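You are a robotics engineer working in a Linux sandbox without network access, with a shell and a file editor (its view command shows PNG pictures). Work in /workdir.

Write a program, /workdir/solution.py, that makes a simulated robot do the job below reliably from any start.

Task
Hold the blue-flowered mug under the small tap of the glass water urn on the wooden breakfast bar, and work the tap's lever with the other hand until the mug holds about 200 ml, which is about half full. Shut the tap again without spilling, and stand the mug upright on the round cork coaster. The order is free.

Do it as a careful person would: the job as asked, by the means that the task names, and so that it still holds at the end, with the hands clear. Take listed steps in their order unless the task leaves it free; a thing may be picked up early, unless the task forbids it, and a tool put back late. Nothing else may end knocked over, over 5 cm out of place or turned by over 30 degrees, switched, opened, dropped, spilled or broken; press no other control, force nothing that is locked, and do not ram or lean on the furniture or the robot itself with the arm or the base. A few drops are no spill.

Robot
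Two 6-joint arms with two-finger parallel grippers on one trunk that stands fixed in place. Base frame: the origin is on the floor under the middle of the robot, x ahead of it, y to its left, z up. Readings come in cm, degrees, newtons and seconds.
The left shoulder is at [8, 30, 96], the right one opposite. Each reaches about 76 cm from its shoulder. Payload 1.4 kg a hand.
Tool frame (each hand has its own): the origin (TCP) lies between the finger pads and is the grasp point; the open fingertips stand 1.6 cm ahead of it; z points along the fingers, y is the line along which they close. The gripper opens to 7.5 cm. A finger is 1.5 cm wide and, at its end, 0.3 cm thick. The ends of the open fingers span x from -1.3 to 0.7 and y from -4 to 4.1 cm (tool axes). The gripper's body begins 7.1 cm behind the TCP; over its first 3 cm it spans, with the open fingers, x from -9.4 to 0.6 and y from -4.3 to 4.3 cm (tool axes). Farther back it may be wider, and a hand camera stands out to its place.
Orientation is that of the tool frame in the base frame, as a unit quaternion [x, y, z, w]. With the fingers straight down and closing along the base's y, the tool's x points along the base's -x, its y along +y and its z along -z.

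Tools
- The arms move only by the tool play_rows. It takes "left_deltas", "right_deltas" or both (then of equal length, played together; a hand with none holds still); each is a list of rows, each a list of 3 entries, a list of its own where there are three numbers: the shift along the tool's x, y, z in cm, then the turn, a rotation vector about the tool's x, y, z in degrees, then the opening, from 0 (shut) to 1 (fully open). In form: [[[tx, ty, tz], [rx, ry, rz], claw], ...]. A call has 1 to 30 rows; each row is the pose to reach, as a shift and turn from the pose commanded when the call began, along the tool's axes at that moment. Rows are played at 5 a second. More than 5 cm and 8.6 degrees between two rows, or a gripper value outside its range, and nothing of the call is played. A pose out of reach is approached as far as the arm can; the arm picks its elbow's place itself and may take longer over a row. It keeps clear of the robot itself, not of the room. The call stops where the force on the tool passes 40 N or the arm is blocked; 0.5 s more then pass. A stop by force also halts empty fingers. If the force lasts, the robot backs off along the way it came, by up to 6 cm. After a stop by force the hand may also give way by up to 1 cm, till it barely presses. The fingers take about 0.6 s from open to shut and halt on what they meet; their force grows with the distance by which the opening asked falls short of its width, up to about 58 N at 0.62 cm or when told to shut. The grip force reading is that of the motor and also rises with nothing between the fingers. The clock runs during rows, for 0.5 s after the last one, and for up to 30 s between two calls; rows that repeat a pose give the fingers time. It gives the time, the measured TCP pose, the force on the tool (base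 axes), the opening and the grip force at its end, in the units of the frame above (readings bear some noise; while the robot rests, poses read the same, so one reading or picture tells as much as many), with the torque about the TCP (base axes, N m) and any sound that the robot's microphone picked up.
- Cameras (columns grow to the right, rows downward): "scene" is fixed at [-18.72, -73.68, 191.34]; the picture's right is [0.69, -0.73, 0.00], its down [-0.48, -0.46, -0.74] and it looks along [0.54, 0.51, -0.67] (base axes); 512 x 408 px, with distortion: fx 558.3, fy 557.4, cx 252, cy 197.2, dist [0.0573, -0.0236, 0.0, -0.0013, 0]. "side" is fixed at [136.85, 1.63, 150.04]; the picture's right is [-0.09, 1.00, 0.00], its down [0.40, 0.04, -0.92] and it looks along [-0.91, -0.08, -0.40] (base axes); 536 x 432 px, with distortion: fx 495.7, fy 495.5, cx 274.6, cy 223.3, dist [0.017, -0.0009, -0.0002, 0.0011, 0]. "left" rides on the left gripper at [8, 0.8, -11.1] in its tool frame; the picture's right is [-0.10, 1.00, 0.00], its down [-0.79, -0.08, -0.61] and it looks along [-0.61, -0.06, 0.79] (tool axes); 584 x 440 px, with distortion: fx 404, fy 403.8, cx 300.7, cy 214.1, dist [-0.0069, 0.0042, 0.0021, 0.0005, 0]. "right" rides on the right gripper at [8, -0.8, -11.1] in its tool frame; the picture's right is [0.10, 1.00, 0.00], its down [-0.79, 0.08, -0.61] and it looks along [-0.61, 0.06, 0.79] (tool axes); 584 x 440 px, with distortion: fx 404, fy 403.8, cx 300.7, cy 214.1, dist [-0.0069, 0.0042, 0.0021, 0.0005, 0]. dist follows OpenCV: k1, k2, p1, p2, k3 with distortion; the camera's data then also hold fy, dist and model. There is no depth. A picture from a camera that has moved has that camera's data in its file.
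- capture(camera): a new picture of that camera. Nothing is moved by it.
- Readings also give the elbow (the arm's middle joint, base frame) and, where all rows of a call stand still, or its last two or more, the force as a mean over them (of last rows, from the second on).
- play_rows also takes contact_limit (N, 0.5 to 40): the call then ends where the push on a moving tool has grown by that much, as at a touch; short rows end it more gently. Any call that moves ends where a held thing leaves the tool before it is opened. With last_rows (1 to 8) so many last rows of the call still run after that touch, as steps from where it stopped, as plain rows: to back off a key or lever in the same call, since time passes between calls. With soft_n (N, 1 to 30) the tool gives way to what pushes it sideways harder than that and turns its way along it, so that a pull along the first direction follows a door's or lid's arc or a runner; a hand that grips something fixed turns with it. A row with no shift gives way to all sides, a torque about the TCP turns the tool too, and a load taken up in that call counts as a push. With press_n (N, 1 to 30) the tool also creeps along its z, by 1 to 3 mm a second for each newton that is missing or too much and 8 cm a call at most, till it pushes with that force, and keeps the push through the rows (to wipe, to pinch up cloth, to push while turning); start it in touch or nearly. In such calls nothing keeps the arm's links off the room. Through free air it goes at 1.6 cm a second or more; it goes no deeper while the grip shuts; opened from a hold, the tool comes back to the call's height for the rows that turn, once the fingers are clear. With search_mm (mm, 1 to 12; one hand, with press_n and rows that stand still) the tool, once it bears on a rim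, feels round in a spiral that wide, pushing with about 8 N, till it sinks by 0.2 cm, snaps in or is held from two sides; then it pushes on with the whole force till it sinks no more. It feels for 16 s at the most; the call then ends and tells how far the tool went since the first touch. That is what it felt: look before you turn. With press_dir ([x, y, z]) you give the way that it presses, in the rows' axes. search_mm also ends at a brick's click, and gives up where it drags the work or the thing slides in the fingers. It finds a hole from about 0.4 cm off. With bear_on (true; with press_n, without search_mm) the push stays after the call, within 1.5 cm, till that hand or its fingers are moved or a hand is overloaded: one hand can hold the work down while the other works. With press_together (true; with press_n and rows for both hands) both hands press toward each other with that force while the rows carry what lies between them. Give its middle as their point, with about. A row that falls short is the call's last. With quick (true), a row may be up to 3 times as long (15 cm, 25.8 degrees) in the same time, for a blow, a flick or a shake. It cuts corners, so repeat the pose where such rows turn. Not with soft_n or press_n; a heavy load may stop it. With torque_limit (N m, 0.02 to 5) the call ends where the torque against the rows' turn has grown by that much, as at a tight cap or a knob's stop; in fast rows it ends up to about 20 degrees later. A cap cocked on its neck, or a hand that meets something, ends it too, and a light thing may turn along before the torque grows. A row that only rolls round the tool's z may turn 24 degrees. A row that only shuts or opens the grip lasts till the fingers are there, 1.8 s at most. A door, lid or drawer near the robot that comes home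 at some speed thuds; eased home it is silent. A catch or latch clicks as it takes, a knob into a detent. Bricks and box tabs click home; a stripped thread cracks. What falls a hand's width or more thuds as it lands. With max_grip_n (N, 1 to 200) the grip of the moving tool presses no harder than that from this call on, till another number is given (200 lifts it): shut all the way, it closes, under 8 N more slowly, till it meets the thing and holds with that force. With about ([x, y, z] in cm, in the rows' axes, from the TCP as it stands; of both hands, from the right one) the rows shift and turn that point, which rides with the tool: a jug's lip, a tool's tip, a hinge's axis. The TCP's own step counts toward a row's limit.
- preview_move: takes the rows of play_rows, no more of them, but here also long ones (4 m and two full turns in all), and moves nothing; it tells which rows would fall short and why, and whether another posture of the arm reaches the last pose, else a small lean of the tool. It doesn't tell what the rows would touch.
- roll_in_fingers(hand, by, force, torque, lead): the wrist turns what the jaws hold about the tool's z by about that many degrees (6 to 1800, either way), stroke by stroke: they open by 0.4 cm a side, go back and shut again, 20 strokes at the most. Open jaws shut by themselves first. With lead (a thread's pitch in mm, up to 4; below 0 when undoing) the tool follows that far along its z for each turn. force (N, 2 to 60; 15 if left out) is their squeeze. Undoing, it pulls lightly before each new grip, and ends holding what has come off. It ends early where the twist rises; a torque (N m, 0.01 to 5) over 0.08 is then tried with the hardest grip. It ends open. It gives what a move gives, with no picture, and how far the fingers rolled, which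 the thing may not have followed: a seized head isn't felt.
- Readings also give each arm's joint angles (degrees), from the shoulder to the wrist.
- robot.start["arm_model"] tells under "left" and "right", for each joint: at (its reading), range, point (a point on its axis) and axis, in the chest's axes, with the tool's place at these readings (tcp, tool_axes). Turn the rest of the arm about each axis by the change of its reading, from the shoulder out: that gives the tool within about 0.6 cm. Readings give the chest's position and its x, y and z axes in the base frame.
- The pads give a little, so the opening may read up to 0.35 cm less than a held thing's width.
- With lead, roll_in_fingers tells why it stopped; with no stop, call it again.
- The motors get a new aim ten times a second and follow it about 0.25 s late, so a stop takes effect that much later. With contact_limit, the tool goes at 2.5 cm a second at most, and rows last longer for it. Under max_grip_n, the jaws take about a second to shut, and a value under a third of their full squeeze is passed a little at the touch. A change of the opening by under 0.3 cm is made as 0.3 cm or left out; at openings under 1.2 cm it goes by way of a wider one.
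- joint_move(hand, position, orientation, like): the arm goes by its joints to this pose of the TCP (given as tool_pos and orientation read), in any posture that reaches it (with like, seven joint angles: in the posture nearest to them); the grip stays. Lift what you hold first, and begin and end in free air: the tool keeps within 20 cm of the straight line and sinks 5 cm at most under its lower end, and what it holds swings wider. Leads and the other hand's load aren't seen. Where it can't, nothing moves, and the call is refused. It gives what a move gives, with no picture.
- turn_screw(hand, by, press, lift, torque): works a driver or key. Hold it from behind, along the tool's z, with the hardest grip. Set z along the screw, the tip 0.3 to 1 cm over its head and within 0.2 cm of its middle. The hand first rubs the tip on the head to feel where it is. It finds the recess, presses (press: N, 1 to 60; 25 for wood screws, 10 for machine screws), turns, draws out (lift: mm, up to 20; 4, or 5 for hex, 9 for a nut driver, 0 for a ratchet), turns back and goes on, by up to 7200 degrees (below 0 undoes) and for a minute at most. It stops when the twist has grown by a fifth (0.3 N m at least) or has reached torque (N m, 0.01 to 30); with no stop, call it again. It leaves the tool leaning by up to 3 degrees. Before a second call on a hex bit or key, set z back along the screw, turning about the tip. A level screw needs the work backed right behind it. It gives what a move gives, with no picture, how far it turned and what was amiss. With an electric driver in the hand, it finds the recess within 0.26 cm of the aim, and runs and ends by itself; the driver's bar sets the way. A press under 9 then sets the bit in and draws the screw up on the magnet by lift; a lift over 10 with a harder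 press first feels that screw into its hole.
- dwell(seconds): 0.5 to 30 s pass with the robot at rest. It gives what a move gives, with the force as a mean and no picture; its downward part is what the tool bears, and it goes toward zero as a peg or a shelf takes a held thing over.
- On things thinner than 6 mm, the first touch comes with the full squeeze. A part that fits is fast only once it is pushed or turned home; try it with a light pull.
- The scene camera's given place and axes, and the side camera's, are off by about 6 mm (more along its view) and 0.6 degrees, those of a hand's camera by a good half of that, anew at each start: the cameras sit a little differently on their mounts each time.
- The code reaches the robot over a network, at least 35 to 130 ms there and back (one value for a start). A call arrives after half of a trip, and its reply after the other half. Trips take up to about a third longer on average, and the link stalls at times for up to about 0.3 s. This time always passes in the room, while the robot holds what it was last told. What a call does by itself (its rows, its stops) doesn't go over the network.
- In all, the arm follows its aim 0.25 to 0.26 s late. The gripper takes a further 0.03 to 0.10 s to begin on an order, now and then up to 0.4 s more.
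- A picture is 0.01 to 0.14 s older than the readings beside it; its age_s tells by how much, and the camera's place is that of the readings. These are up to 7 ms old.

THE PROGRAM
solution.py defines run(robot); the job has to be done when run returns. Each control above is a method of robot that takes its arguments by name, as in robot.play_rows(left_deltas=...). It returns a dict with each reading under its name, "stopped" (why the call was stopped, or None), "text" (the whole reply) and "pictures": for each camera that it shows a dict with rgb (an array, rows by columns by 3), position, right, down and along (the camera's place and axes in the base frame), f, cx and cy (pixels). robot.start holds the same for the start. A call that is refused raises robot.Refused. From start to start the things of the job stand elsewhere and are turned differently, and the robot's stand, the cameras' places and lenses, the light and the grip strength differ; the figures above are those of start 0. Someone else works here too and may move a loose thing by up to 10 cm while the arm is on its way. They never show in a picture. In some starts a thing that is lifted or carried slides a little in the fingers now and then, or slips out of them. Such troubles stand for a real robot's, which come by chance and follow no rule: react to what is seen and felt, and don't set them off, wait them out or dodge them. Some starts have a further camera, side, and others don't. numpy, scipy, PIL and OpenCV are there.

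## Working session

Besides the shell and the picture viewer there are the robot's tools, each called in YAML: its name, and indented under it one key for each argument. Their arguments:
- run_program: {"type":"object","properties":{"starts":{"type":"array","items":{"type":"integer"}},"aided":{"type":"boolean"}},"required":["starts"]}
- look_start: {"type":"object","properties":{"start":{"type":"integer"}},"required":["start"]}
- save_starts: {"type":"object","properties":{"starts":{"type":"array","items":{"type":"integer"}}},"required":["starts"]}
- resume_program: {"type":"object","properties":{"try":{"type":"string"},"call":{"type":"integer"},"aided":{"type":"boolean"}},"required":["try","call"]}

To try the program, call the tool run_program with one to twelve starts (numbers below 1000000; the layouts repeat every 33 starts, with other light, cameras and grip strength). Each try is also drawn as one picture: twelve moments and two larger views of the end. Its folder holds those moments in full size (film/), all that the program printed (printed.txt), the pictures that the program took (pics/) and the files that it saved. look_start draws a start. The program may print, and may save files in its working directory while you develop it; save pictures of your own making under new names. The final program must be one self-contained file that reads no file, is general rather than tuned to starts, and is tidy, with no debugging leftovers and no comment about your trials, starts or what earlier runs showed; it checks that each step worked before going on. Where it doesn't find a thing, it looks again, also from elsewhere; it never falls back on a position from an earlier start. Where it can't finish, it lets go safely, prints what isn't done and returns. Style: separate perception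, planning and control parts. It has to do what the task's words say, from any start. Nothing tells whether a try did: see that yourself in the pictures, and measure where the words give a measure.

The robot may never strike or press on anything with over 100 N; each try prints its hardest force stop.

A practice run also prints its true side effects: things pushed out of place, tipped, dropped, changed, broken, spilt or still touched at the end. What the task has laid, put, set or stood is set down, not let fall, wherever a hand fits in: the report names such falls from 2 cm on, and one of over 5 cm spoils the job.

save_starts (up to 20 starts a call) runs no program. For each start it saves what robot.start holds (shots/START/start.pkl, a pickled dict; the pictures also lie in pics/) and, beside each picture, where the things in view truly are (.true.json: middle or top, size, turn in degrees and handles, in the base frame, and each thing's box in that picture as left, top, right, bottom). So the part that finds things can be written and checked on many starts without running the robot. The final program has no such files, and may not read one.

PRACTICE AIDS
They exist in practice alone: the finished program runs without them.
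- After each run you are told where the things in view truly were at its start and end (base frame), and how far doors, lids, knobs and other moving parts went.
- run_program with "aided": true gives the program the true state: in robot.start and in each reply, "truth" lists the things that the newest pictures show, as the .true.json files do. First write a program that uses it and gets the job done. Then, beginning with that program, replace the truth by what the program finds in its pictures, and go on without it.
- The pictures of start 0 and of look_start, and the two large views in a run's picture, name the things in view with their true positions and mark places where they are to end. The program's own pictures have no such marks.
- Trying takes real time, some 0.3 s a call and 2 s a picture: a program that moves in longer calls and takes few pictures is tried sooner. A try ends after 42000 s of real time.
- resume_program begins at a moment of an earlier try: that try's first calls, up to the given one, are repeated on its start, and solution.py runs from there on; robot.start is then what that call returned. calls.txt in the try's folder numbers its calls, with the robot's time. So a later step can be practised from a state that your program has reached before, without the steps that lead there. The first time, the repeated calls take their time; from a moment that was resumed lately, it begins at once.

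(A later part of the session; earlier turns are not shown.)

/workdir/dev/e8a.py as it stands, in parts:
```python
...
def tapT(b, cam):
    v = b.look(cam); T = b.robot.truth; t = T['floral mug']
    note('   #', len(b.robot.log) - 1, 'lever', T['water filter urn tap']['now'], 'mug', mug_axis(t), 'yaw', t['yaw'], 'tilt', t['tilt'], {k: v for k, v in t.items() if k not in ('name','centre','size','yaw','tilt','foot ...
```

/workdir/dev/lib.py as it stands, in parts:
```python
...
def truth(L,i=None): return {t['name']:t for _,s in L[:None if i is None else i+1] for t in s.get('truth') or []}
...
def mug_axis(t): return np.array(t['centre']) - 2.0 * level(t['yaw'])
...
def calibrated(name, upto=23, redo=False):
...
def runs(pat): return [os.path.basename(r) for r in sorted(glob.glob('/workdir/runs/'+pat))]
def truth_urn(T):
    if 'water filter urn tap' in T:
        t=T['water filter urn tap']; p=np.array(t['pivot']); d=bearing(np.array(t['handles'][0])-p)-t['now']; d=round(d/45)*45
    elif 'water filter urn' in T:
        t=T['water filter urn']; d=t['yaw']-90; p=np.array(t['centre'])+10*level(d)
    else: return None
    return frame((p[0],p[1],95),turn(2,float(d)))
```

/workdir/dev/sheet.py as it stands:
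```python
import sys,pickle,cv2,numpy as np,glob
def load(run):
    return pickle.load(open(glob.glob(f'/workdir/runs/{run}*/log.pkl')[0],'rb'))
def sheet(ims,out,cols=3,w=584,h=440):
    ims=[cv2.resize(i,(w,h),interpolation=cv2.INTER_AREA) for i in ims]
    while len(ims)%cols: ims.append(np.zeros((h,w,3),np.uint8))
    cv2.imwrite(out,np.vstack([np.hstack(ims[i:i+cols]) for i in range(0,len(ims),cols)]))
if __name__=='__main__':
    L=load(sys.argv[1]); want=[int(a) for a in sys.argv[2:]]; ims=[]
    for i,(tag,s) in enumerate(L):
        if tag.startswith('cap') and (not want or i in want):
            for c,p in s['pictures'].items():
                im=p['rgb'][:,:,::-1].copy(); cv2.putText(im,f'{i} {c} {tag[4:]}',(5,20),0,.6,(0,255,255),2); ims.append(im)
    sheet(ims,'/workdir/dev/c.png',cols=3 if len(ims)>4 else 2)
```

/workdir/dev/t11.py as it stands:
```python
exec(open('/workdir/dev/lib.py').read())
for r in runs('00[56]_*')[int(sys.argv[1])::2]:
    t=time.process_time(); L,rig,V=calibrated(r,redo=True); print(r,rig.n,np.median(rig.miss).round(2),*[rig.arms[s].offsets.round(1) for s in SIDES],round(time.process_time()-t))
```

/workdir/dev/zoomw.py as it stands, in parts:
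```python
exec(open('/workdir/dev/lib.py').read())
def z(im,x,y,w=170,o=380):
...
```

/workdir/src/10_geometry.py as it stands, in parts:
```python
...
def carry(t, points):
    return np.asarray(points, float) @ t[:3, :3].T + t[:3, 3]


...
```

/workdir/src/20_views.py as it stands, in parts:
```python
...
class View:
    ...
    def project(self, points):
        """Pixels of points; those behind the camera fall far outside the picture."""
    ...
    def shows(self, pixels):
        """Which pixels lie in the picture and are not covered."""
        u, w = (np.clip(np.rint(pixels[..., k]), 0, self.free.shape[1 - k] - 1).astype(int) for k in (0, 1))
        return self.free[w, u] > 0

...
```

View /workdir/dev/c.png

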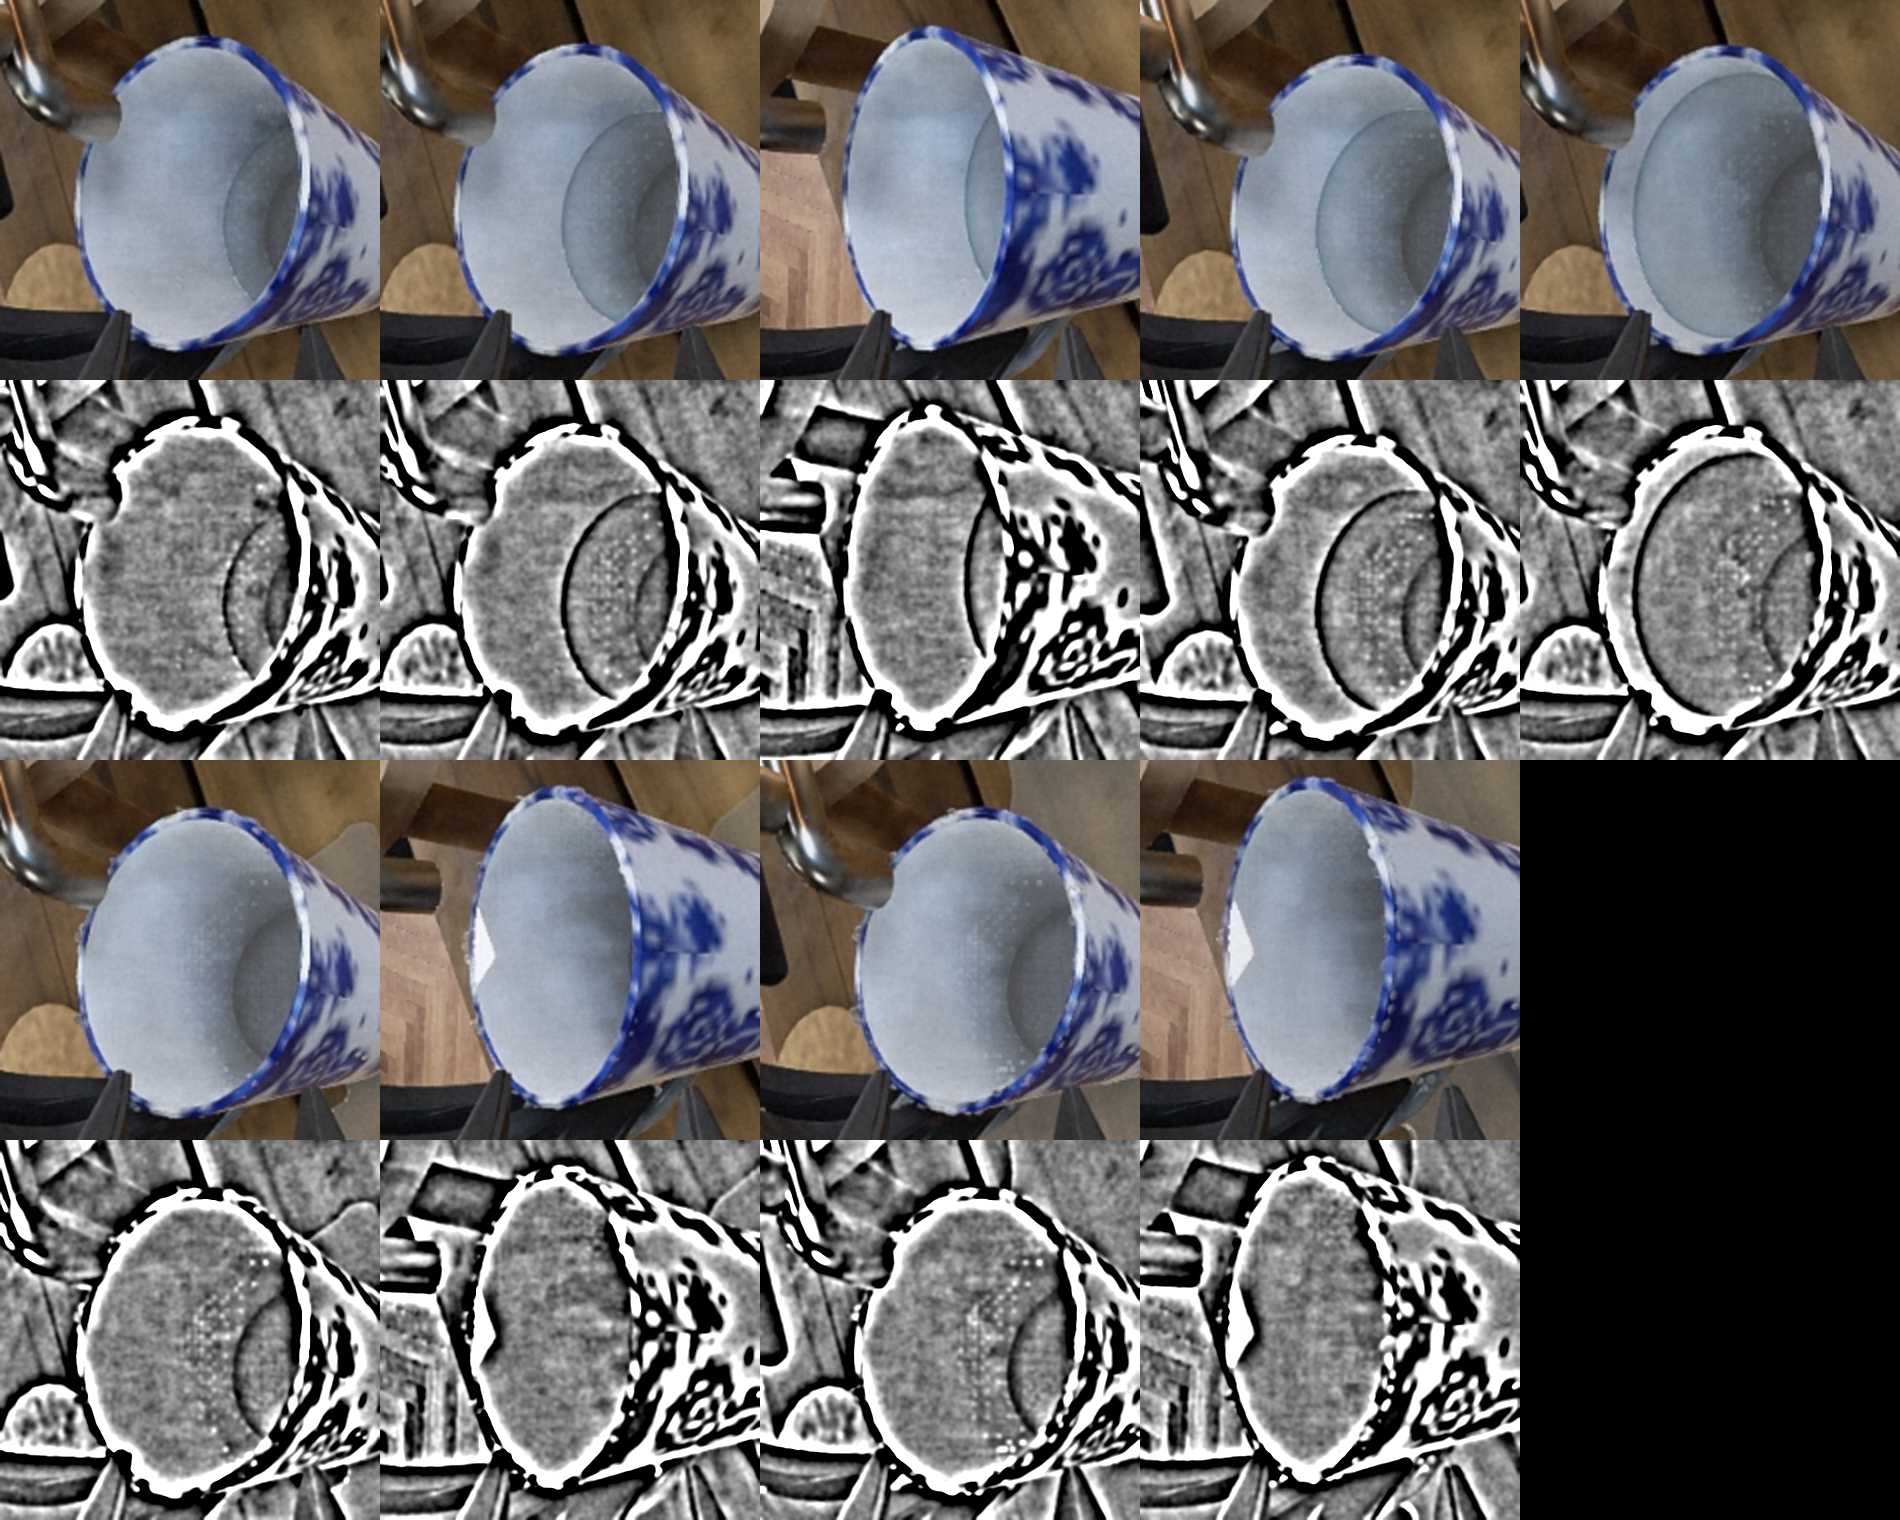

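```bash
cd /workdir; cat > dev/t17.py <<'EOF'
exec(open('/workdir/dev/lib.py').read())
ims=[]
xs,ys=np.arange(105,25,-.33),np.arange(55,-58,-.33)
for name in runs('00[56]_*'):
    L,rig,V=calibrated(name); T=truth(L); U=truth_urn(T)
    P=np.stack([*np.meshgrid(xs,ys,indexing='ij'),np.full((len(xs),len(ys)),94.7)],-1); st=[]
    for v in V:
        uv=v.project(P); ok=v.shows(uv); c=cv2.remap(v.rgb[:,:,::-1],uv[...,0].astype('f'),uv[...,1].astype('f'),cv2.INTER_LINEAR).astype('f'); c[~ok]=np.nan; st.append(c)
    import warnings; warnings.simplefilter('ignore')
    im=np.nan_to_num(np.nanmedian(st,0)).astype(np.uint8)
    px=lambda p:(int((55-p[1])/.33),int((105-p[0])/.33))
    cv2.circle(im,px(mug_axis(T['floral mug'])),10,(0,0,255),1)
    if U is not None:
        cv2.circle(im,px(carry(U,(-12.45,0,0))),32,(255,0,255),1); cv2.circle(im,px(carry(U,(3,0,0))),10,(0,255,0),1)
    cv2.putText(im,f"{int(name.split('start')[1])%33}",(5,20),0,.6,(0,255,255),2); ims.append(im)
sheet(ims,'/workdir/dev/c.png',cols=5,w=len(ys),h=len(xs))
EOF
python3 dev/t17.py
```

```text
(no output)
```

View /workdir/dev/c.png

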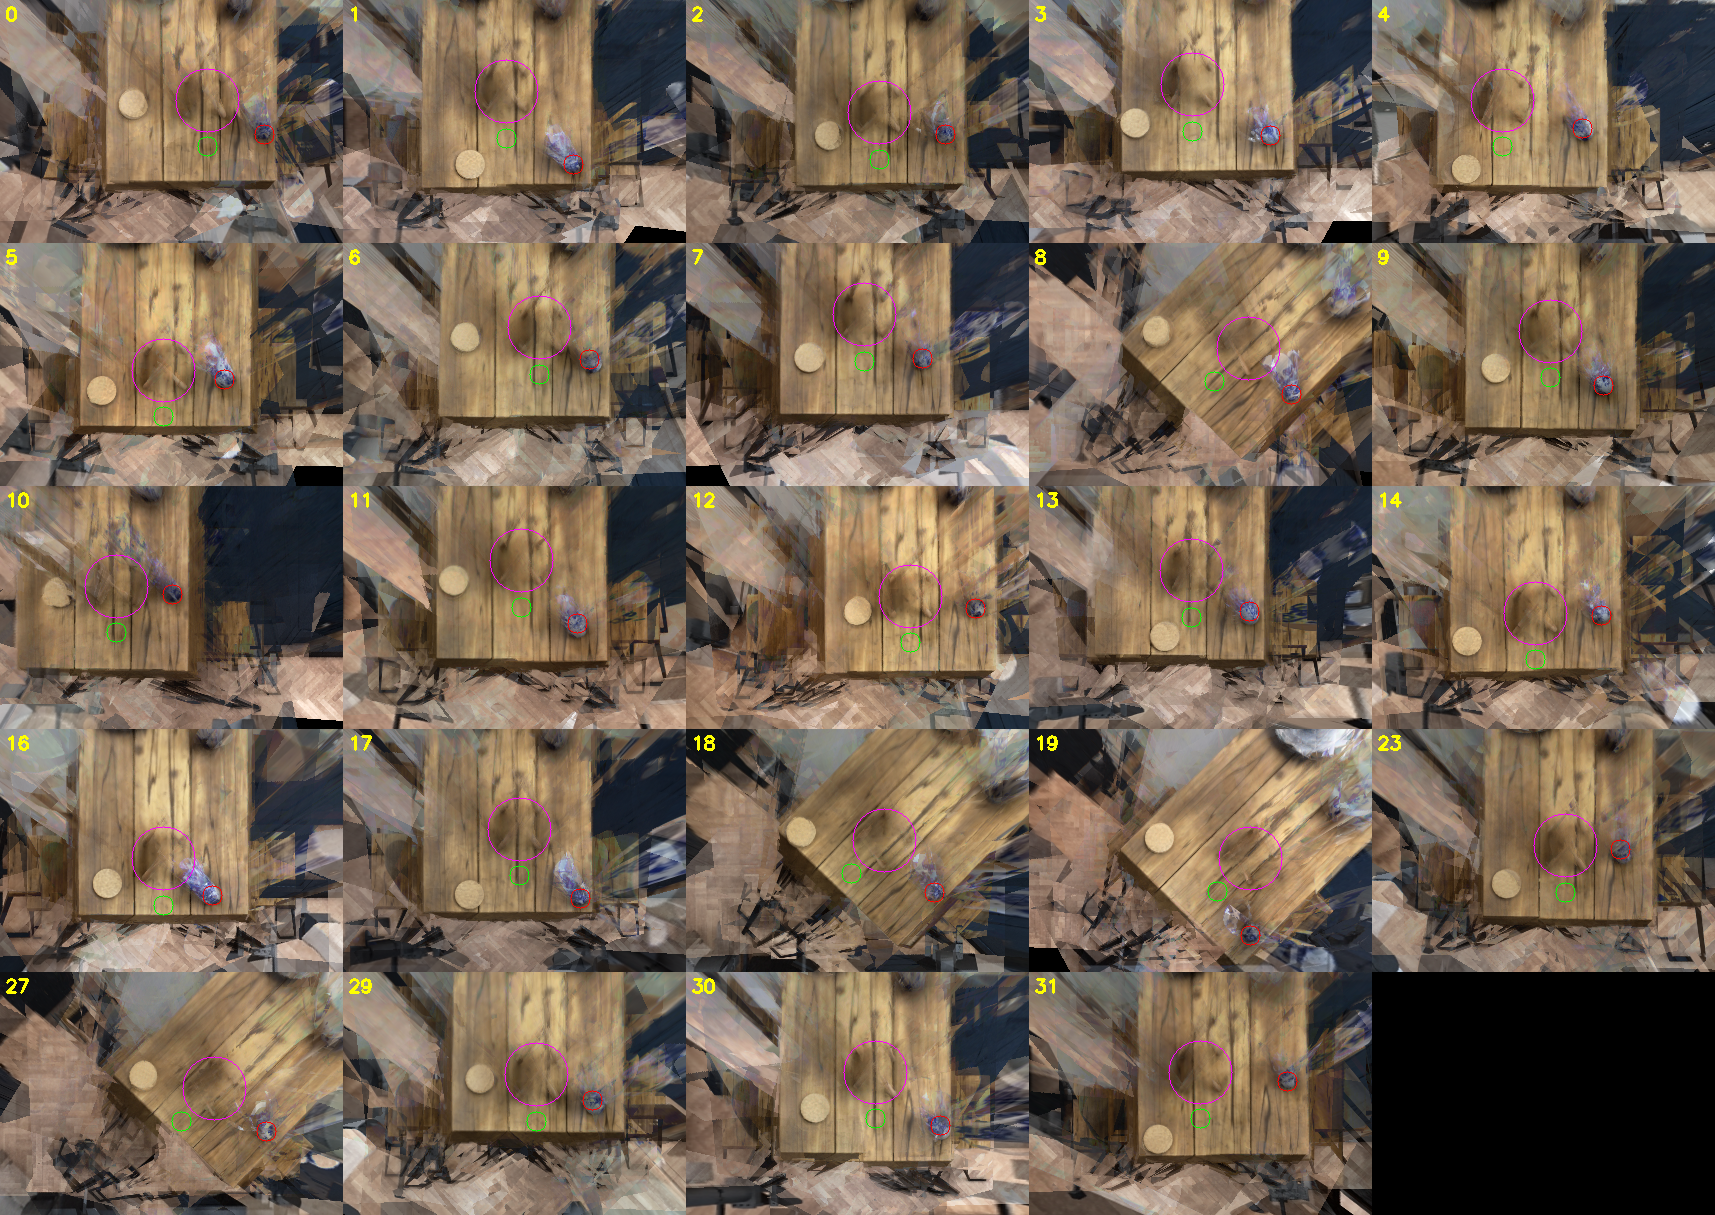

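```bash
cd /workdir; ls; ls src dev runs; wc -l src/*.py; cat src/10_geometry.py
```

```text
__pycache__
dev
pics
runs
shots
solution.py
src
start0
dev:
ba.py
ba_004_start0.pkl
ba_004_start24.pkl
ba_004_start31.pkl
c.png
cache
cal_004_start0.pkl
cal_004_start24.pkl
cal_004_start31.pkl
ctl.py
e1.py
e10.py
e2.py
e3.py
e4.py
e5.py
e5a.py
e6.py
e7.py
e7a.py
e8.py
e8a.py
e9.py
geo.py
kin.py
layouts.pkl
lib.py
m_scene_0.png
m_scene_12.png
m_scene_24.png
m_side_0.png
m_side_12.png
m_side_24.png
mk.sh
mkres.py
mont.py
rec.py
res.py
sh.py
sheet.py
summ.py
summ2.py
t1.py
t10.py
t11.py
t12.py
t13.py
t14.py
t15.py
t16.py
t17.py
t2.py
t3.py
t4.py
t5.py
t6.py
t7.py
t8.py
t9.py
zoomw.py

runs:
003_start0
004_start0
004_start24
004_start31
005_start33
005_start34
005_start35
005_start36
005_start37
005_start38
005_start39
005_start40
005_start41
005_start42
005_start43
005_start44
006_start45
006_start46
006_start47
006_start49
006_start50
006_start51
006_start52
006_start56
006_start60
006_start62
006_start63
006_start64
007_start36
008_start3
009_start3
010_start3
011_start3
012_start3
013_start3

src:
10_geometry.py
20_views.py
25_rig.py
60_control.py
  177 src/10_geometry.py
  154 src/20_views.py
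  123 src/25_rig.py
   96 src/60_control.py
  550 total
"""Fill the mug at the urn's tap and stand it on the coaster.

Parts: geometry, perception, planning, control, and the job itself.
Lengths are in cm, angles in degrees, volumes in ml, all in the base frame.
"""
import itertools
from dataclasses import dataclass, replace

import cv2
import numpy as np
from scipy import ndimage
from scipy.optimize import least_squares
from scipy.spatial.transform import Rotation

SIDES = ("left", "right")
UP = np.array([0.0, 0.0, 1.0])


class Trouble(Exception):
    """A step of the job did not work."""


# =====================================================================
# Geometry
# =====================================================================

def unit(v):
    return v / np.linalg.norm(v, axis=-1, keepdims=True)


def wrap(angle):
    return (angle + 180.0) % 360.0 - 180.0


def bearing(v):
    return float(np.degrees(np.arctan2(v[1], v[0])))


def level(angle):
    """Level unit vector(s) with the given bearing."""
    a = np.radians(angle)
    return np.stack([np.cos(a), np.sin(a), np.zeros_like(a)], -1)


def turn(axis, angle):
    """Rotation matrix (or matrices) about the axis numbered 0, 1 or 2."""
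    a = np.radians(angle)
    i, j = (axis + 1) % 3, (axis + 2) % 3
    r = np.zeros(np.shape(a) + (3, 3))
    r[..., axis, axis] = 1.0
    r[..., i, i] = r[..., j, j] = np.cos(a)
    r[..., j, i] = np.sin(a)
    r[..., i, j] = -np.sin(a)
    return r


def frame(origin=(0.0, 0.0, 0.0), axes=np.eye(3)):
    """A pose as a 4 x 4 matrix."""
    t = np.eye(4)
    t[:3, :3], t[:3, 3] = axes, origin
    return t


def nudge(six):
    """The pose given by a rotation vector and a shift."""
    return frame(six[3:], Rotation.from_rotvec(six[:3], degrees=True).as_matrix())


def inverse(t):
    return frame(-t[:3, :3].T @ t[:3, 3], t[:3, :3].T)


def carry(t, points):
    return np.asarray(points, float) @ t[:3, :3].T + t[:3, 3]


def shifted(t, by):
    return frame(t[:3, 3] + by, t[:3, :3])


def rotvec(r):
    return Rotation.from_matrix(r).as_rotvec(degrees=True)


def apart(a, b):
    """Distance and angle between two poses."""
    cosine = (np.trace(a[:3, :3].T @ b[:3, :3]) - 1) / 2
    return np.linalg.norm(a[:3, 3] - b[:3, 3]), np.degrees(np.arccos(np.clip(cosine, -1, 1)))


def between(a, b, cm, degrees):
    """Evenly spaced poses after a, up to b."""
    far, angle = apart(a, b)
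    n = int(np.ceil(max(far / cm, angle / degrees, 1e-6)))
    swing = rotvec(a[:3, :3].T @ b[:3, :3])
    return [frame(a[:3, 3] + (b - a)[:3, 3] * s, a[:3, :3] @ Rotation.from_rotvec(swing * s, degrees=True).as_matrix())
            for s in np.arange(1, n + 1) / n]


def hand_axes(heading, pitch, roll=0.0):
    """Tool axes; pitch 0 is fingers down and 90 is level along the heading."""
    return turn(2, heading) @ turn(1, 180.0 - pitch) @ turn(2, roll)


class Arm:
    """Kinematics of one arm: yaw, shoulder, elbow, wrist pitch, wrist swing and roll."""

    STIFFNESS = np.array([140.0, 140.0, 140.0, 17.5, 17.5, 17.5])  # N cm per degree

    def __init__(self, start, side):
        model = start["arm_model"][side]
        chest = np.array(start["chest position"])
        point, axis = np.array(model["point"]) + chest, np.array(model["axis"])
        along = np.linalg.lstsq(np.c_[axis[6], -axis[5]], point[5] - point[6], rcond=None)[0][0]
        wrist = point[6] + along * axis[6]
        self.base = np.r_[point[0, :2], point[1, 2]]
        self.jut = np.linalg.norm(point[1] - self.base)
        self.links = np.linalg.norm(np.diff([point[1], point[3], point[4], wrist], axis=0), axis=1)
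        self.tool = np.array(model["tool_axes"]) @ (model["tcp"] + chest - wrist)
        first = self.joints(frame(model["tcp"] + chest, np.array(model["tool_axes"]).T))
        ranges, at = np.array(model["range"])[[0, 1, 3, 4, 5, 6]], np.array(model["at"])[[0, 1, 3, 4, 5, 6]]
        self.limits = ranges + (first - at)[:, None]
        for k in (0, 4, 5):
            self.limits[k] = np.array([-1, 1]) * np.abs(ranges[k] - (90 if k == 4 else 0)).min()
        self.offsets = np.zeros(6)

    def joints(self, pose):
        """Joint angles for a pose; out of reach, the elbow's angle turns negative."""
        r = pose[..., :3, :3]
        wrist = pose[..., :3, 3] - r @ self.tool - self.base
        yaw = np.degrees(np.arctan2(wrist[..., 1], wrist[..., 0]))
        r = turn(2, -yaw) @ r
        pitch = np.arctan2(r[..., 0, 2], r[..., 2, 2]) % (2 * np.pi)
        swing = np.arcsin(np.clip(r[..., 1, 2], -1, 1))
        roll = np.arctan2(r[..., 1, 0], r[..., 1, 1])
        a, b, c = self.links
        out = np.hypot(wrist[..., 0], wrist[..., 1]) - self.jut - c * np.sin(pitch)
        high = wrist[..., 2] - c * np.cos(pitch)
        cosine = (out ** 2 + high ** 2 - a * a - b * b) / (2 * a * b)
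        elbow = np.where(cosine > 1, -np.sqrt(2 * np.abs(cosine - 1)), np.arccos(np.clip(cosine, -1, 1)))
        shoulder = np.arctan2(out, high) - np.arctan2(b * np.sin(elbow), a + b * np.cos(elbow))
        return np.stack([yaw, *np.degrees([shoulder, elbow, pitch - shoulder - elbow, swing, roll])], -1)

    def skeleton(self, q):
        """Shoulder, elbow, end of the forearm and middle of the wrist."""
        out = level(q[..., 0])
        points = [self.base + self.jut * out]
        for length, slope in zip(self.links, np.moveaxis(np.radians(np.cumsum(q[..., 1:4], -1)), -1, 0)):
            points.append(points[-1] + length * (np.sin(slope)[..., None] * out + np.cos(slope)[..., None] * UP))
        return np.stack(points, -2)

    def pose(self, q):
        r = turn(2, q[0]) @ turn(1, q[1:4].sum()) @ turn(0, -q[4]) @ turn(2, q[5])
        return frame(self.skeleton(q)[-1] + r @ self.tool, r)

    def offset_by(self, pose, offsets):
        """Where the tool gets from a pose if the joints turn on by the offsets."""
        q = self.joints(pose)
        return self.pose(q + offsets) @ inverse(self.pose(q)) @ pose

    def true(self, read):
        return self.offset_by(read, self.offsets)

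    def as_read(self, true):
        return self.offset_by(true, -self.offsets)

    def sag(self, pose, weight, centre):
        """Joint angles to add to a command so that the arm bears a weight that acts at a point of the tool frame."""
        q = self.joints(pose)
        heights = [carry(self.pose(q + step), centre)[2] for step in np.vstack([np.zeros(6), 0.01 * np.eye(6)])]
        return weight * (np.array(heights[1:]) - heights[0]) / np.radians(0.01) / self.STIFFNESS

    def slack(self, q):
        """Degrees left to the nearest joint limit or to a stretched elbow."""
        q = q - self.offsets
        room = np.minimum(q - self.limits[:, 0], self.limits[:, 1] - q).min(-1)
        return np.minimum(room, (q[..., 2] - 8.0) / 2)
```

```bash
cd /workdir; cat src/20_views.py src/25_rig.py
```

```text
# =====================================================================
# Perception: pictures and outlines
# =====================================================================

def read_pose(reading, side):
    return frame(reading[f"{side}_tool_pos"], Rotation.from_quat(reading[f"{side}_orientation"]).as_matrix())


def sample(image, pixels):
    """Interpolated values of an image at an array of pixels."""
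    return ndimage.map_coordinates(image, [pixels[..., 1], pixels[..., 0]], order=1, mode="nearest")


def gripper_hulls(gap):
    """Corners of convex parts that cover the fingers and the gripper's body, in the tool frame."""
    finger = np.array([(0.7, 0, 1.6), (-0.7, 0, 1.6), (0.7, 0.2, 1.6), (-2.6, 0, -1.0), (0.8, 0, -7.0),
                       (-6.3, 0, -7.0), (0.8, 2.6, -7.0), (0.8, 2.4, -5.6)]) + (0, gap / 2, 0)
    body = np.array(list(itertools.product((-9.4, 0.6), (-4.6, 4.6), (-6.9, -9.0))))
    return [finger, finger * (1, -1, 1), body]


class View:
    """A picture with the pose of the camera that took it."""

    def __init__(self, name, picture):
        self.name = name
        self.tool = self.gap = None
        self.rgb = np.ascontiguousarray(picture["rgb"])
        axes = Rotation.from_matrix(np.c_[picture["right"], picture["down"], picture["along"]]).as_matrix()
        self.given = self.pose = frame(picture["position"], axes)
        self.lens = np.array([[picture["f"], 0, picture["cx"]], [0, picture.get("fy", picture["f"]), picture["cy"]], [0, 0, 1]])
        self.dist = np.array(picture.get("dist", np.zeros(5)), float)
        self.free = np.zeros(self.rgb.shape[:2], np.uint8)
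        self.free[2:-2, 2:-2] = 1
        logs = np.log(cv2.GaussianBlur(self.rgb.astype(np.float32), (0, 0), 0.7) + 20)
        self.light = logs.mean(2)
        self.cool = logs[..., 2] - logs[..., 0]

    @property
    def eye(self):
        return self.pose[:3, 3]

    def project(self, points):
        """Pixels of points; those behind the camera fall far outside the picture."""
        v = (np.asarray(points, float) - self.eye) @ self.pose[:3, :3]
        depth = np.maximum(v[..., 2], 1e-3)
        x, y = np.clip(v[..., 0] / depth, -1.5, 1.5), np.clip(v[..., 1] / depth, -1.5, 1.5)
        k1, k2, p1, p2, k3 = self.dist
        r2 = np.minimum(x * x + y * y, 1.5)
        gain = 1 + r2 * (k1 + r2 * (k2 + r2 * k3))
        u = x * gain + 2 * p1 * x * y + p2 * (r2 + 2 * x * x)
        w = y * gain + p1 * (r2 + 2 * y * y) + 2 * p2 * x * y
        return np.stack([self.lens[0, 0] * u + self.lens[0, 2], self.lens[1, 1] * w + self.lens[1, 2]], -1)

    def sights(self, pixels):
        """Unit rays through pixels, in the camera's axes."""
        flat = cv2.undistortPoints(np.asarray(pixels, float).reshape(-1, 1, 2), self.lens, self.dist)[:, 0]
        return unit(np.c_[flat, np.ones(len(flat))])

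    def shows(self, pixels):
        """Which pixels lie in the picture and are not covered."""
        u, w = (np.clip(np.rint(pixels[..., k]), 0, self.free.shape[1 - k] - 1).astype(int) for k in (0, 1))
        return self.free[w, u] > 0

    def cover(self, corners, margin=3):
        """Marks what a convex body hides."""
        hull = cv2.convexHull(np.rint(self.project(corners)).astype(np.int32))
        cv2.fillConvexPoly(self.free, hull, 0)
        cv2.polylines(self.free, [hull], True, 0, 2 * margin)


@dataclass
class Edges:
    """Points on an outline, its direction there, the way out of the thing, and which points can be seen."""
    points: np.ndarray
    along: np.ndarray
    out: np.ndarray
    seen: np.ndarray

    @staticmethod
    def join(parts):
        return Edges(*(np.concatenate([getattr(p, name) for p in parts]) for name in ("points", "along", "out", "seen")))

    @staticmethod
    def line(a, b, out, count, seen=True):
        a, b = np.asarray(a, float), np.asarray(b, float)
        points = a + (b - a) * ((np.arange(count) + 0.5) / count)[:, None]
        return Edges(points, np.tile(unit(b - a), (count, 1)), np.tile(out, (count, 1)), np.full(count, seen))

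    @staticmethod
    def ring(radius, height, bearings):
        out = level(bearings)
        return Edges(radius * out + height * UP, level(bearings + 90), out, np.ones(len(out), bool))

    def moved(self, pose):
        return Edges(carry(pose, self.points), self.along @ pose[:3, :3].T, self.out @ pose[:3, :3].T, self.seen)


def edge_profiles(view, edges, contrast, reach):
    """Pixels, outward normals and the edge strength along those normals, in steps of half a pixel."""
    pixels = view.project(edges.points)
    along = view.project(edges.points + 0.02 * edges.along) - pixels
    normals = unit(np.c_[along[:, 1], -along[:, 0]] + 1e-9)
    normals *= np.where(((view.project(edges.points + 0.02 * edges.out) - pixels) * normals).sum(1) < 0, -1, 1)[:, None]
    steps = np.arange(-reach - 1, reach + 1.25, 0.5)
    spots = pixels[:, None] + steps[:, None] * normals[:, None]
    sideways = normals[:, None, ::-1] * (1, -1)

    def drop(image):
        values = (sample(image, spots - sideways) + sample(image, spots + sideways)) / 2
        return values[:, :-4] - values[:, 4:]

    return pixels, normals, steps[2:-2], contrast(drop(view.light), drop(view.cool))


def fit_outline(views, outline, contrast, start, spread, reaches=(1.2, 0.7, 0.4, 0.2, 0.15), masked=True):
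    """Adjusts parameters till outline(parameters, view) lies on edges in the pictures.

    contrast(light, cool) rates an edge from the drops of the two channels on the way out; 1 is a clear edge.
    The reaches are search widths in cm. Returns the parameters, the share of the
    visible outline that lies on an edge, and the number of visible outline points.
    """
    start, spread = np.asarray(start, float), np.asarray(spread, float)
    x, share, count = start.copy(), 0.0, 0
    for reach in reaches:
        slopes, gaps, weights, scales = [], [], [], []
        for view in views:
            edges = outline(x, view)
            seen = edges.seen & (view.shows(view.project(edges.points)) | (not masked))
            if seen.sum() < 4:
                continue
            per_cm = view.lens[0, 0] / np.linalg.norm(edges.points[seen].mean(0) - view.eye)
            wide = int(np.clip(np.ceil(reach * per_cm), 3, 40))
            pixels, normals, steps, strength = edge_profiles(view, edges, contrast, wide)
            rating = np.sqrt(np.clip(strength, 0, 4)) * np.exp(-0.5 * (steps / wide) ** 2)
            best = rating.argmax(1)
            near = np.clip(strength, 0, None) ** 2 * (np.abs(steps - steps[best, None]) <= 1.5) + 1e-9
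            moves = [view.project(outline(x + 1e-3 * d, view).points) - pixels for d in np.diag(spread)]
            slopes.append(np.stack([(m * normals).sum(1) for m in moves], 1)[seen] * 1e3)
            gaps.append(((near * steps).sum(1) / near.sum(1))[seen])
            weights.append(np.clip(strength[np.arange(len(best)), best], 0, 1)[seen])
            scales.append(np.full(seen.sum(), max(0.25 * wide, 0.06 * per_cm, 1.0)))
        if not slopes:
            return x, 0.0, 0
        slopes, gaps, weights, scales = map(np.concatenate, (slopes, gaps, weights, scales))
        step = np.zeros(len(x))
        for widen in (3, 2, 1, 1, 1):
            w = weights / (1 + ((gaps - slopes @ step) / (scales * widen)) ** 2) ** 2 / (2 * scales) ** 2
            step = np.linalg.solve((slopes.T * w) @ slopes + np.eye(len(x)), slopes.T @ (w * gaps) - (x - start) / spread)
        x = x + step * spread
        share, count = float(np.mean(weights * (np.abs(gaps - slopes @ step) < 1.5 * scales))), len(gaps)
    return x, share, count


# =====================================================================
# Perception: self-calibration
# =====================================================================

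FINGER_BACK = np.array([(0.65, 0.0, 1.52), (0.65, 0.18, 1.52), (0.8, 0.36, 0.0), (0.8, 0.72, -1.7), (0.8, 1.56, -3.6)])
FINGER_EDGE = np.array([(-0.6, 0.0, 1.52), (-1.3, 0.0, 0.8), (-2.57, 0.0, -1.0), (-4.1, 0.0, -3.5)])


def finger_outline(gap):
    """The fingers' outline as the hand's own camera sees it, in the tool frame."""
    parts = [Edges.line(a, b, (0, 1, 0.5), 8) for a, b in zip(FINGER_BACK[1:], FINGER_BACK[2:])]
    parts += [Edges.line(a, b, (0, -1, 0), 8, seen=gap > 6) for a, b in zip(FINGER_EDGE, FINGER_EDGE[1:])]
    parts.append(Edges.line(FINGER_BACK[0], FINGER_BACK[1], (0, 0, 1), 3))
    finger = Edges.join(parts).moved(frame((0, gap / 2, 0)))
    return Edges.join([finger, finger.moved(np.diag([1.0, -1.0, 1.0, 1.0]))])


def matched_sights(views):
    """Rays to the same spots in pairs of views, as (first view, second view, rays, rays)."""
    sift = cv2.SIFT_create(1800, contrastThreshold=0.015, enable_precise_upscale=True)
    found = []
    for view in views:
        mask = cv2.erode(view.free, np.ones((15, 15), np.uint8))
        spots, codes = sift.detectAndCompute(cv2.cvtColor(view.rgb, cv2.COLOR_RGB2GRAY), mask)
        found.append((view.sights([s.pt for s in spots]), np.sqrt(codes / codes.sum(1, keepdims=True)))
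                     if len(spots) > 20 else None)
    pairs = []
    for a, b in itertools.combinations([k for k, f in enumerate(found) if f], 2):
        if np.linalg.norm(views[a].eye - views[b].eye) < 2:
            continue
        alike = found[a][1] @ found[b][1].T
        best = alike.argmax(1)
        gaps = np.sqrt(np.maximum(2 - 2 * np.partition(alike, -2, axis=1)[:, -2:], 0))
        keep = (gaps[:, 1] < 0.78 * gaps[:, 0]) & (alike.argmax(0)[best] == np.arange(len(best)))
        first, second = found[a][0][keep], found[b][0][best[keep]]
        if len(first) < 12:
            continue
        _, agree = cv2.findEssentialMat(first[:, :2] / first[:, 2:], second[:, :2] / second[:, 2:], np.eye(3),
                                        cv2.RANSAC, 0.999, 0.003)
        if agree is not None and agree.sum() >= 11:
            pick = np.flatnonzero(agree)
            pick = pick[np.linspace(0, len(pick) - 1, min(len(pick), 80)).astype(int)]
            pairs.append((a, b, first[pick], second[pick]))
    return pairs


class Rig:
    """The arms' joint offsets and the cameras' mounting errors, found from the robot's own pictures."""

    JOINT_SPREAD = (0.8, 0.5, 0.6, 3.0, 3.0, 4.0)
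    HAND_SPREAD = (0.25, 0.25, 0.25, 0.2, 0.2, 0.4)
    FIXED_SPREAD = (0.4, 0.4, 0.4, 0.4, 0.4, 0.7)

    def __init__(self, start):
        self.arms = {side: Arm(start, side) for side in SIDES}
        self.mounts = {name: np.zeros(6) for name in start["pictures"]}
        self.seats = {side: inverse(read_pose(start, side)) @ View(side, start["pictures"][side]).given for side in SIDES}

    def camera(self, side):
        """The pose of a hand's camera in its tool frame."""
        return self.seats[side] @ nudge(self.mounts[side])

    def view(self, name, picture, gap=None):
        view = View(name, picture)
        if name in SIDES:
            view.tool, view.gap = view.given @ inverse(self.seats[name]), gap
        self.place(view)
        if name in SIDES:
            for part in gripper_hulls(gap):
                view.cover(carry(self.arms[name].true(view.tool), part), 6)
        return view

    def place(self, view):
        if view.tool is None:
            view.pose = view.given @ nudge(self.mounts[view.name])
        else:
            view.pose = self.arms[view.name].true(view.tool) @ self.camera(view.name)
        return view

    def see_fingers(self, side, views):
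        """How far a hand's camera is shifted on its mount, from where it sees the fingers."""
        def outline(shift, view):
            edges = finger_outline(7.5 if view.gap > 6 else 0.0)
            return edges.moved(view.pose @ inverse(self.seats[side] @ frame(shift)))

        shift, share, _ = fit_outline([v for v in views if v.name == side], outline, lambda light, cool: -light / 0.25,
                                      np.zeros(3), self.HAND_SPREAD[3:], (0.8, 0.6, 0.4, 0.2, 0.1), masked=False)
        return shift if share > 0.25 else None

    def calibrate(self, views, pairs):
        """Fits the errors; returns how many matched spots of each hand's camera agree with the fit."""
        names = list(self.mounts)
        spread = np.concatenate([self.JOINT_SPREAD] * 2 + [self.HAND_SPREAD if n in SIDES else self.FIXED_SPREAD for n in names])
        a, b = (np.concatenate([[p[k]] * len(p[2]) for p in pairs]) for k in (0, 1))
        first, second = (np.vstack([p[k] for p in pairs]) for k in (2, 3))
        shifts = {side: self.see_fingers(side, views) for side in SIDES}
        tips = {side: carry(inverse(self.seats[side] @ frame(shift)), (0, 0, 0))
                for side, shift in shifts.items() if shift is not None}

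        def misses(x):
            x = x.reshape(-1, 6)
            for side, offsets in zip(SIDES, x):
                self.arms[side].offsets = offsets
            self.mounts = dict(zip(names, x[2:]))
            poses = np.array([self.place(view).pose for view in views])
            ra, rb = np.einsum("nij,nj->ni", poses[a, :3, :3], first), np.einsum("nij,nj->ni", poses[b, :3, :3], second)
            line = unit(poses[b, :3, 3] - poses[a, :3, 3])
            ca, cb = np.cross(line, ra), np.cross(line, rb)
            return 400 * (ca * rb).sum(1) / np.sqrt((ca * ca + cb * cb).sum(1) + 1e-6)

        def cost(x, scale):
            e = misses(x) / scale
            seen = [(inverse(self.camera(side))[:3, 3] - tip) / 0.03 for side, tip in tips.items()]
            return np.concatenate([0.3 * np.sign(e) * np.sqrt(np.log1p(e * e)), x / spread, *seen])

        x = np.zeros(len(spread))
        for scale in (16, 5, 1.5):
            x = least_squares(cost, x, args=(scale,), x_scale=spread, max_nfev=12).x
        good = np.abs(misses(x)) < 2
        of = np.array([view.name for view in views])
        return {side: int((good & (of[a] == side) & (of[b] == side)).sum()) for side in SIDES}
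```

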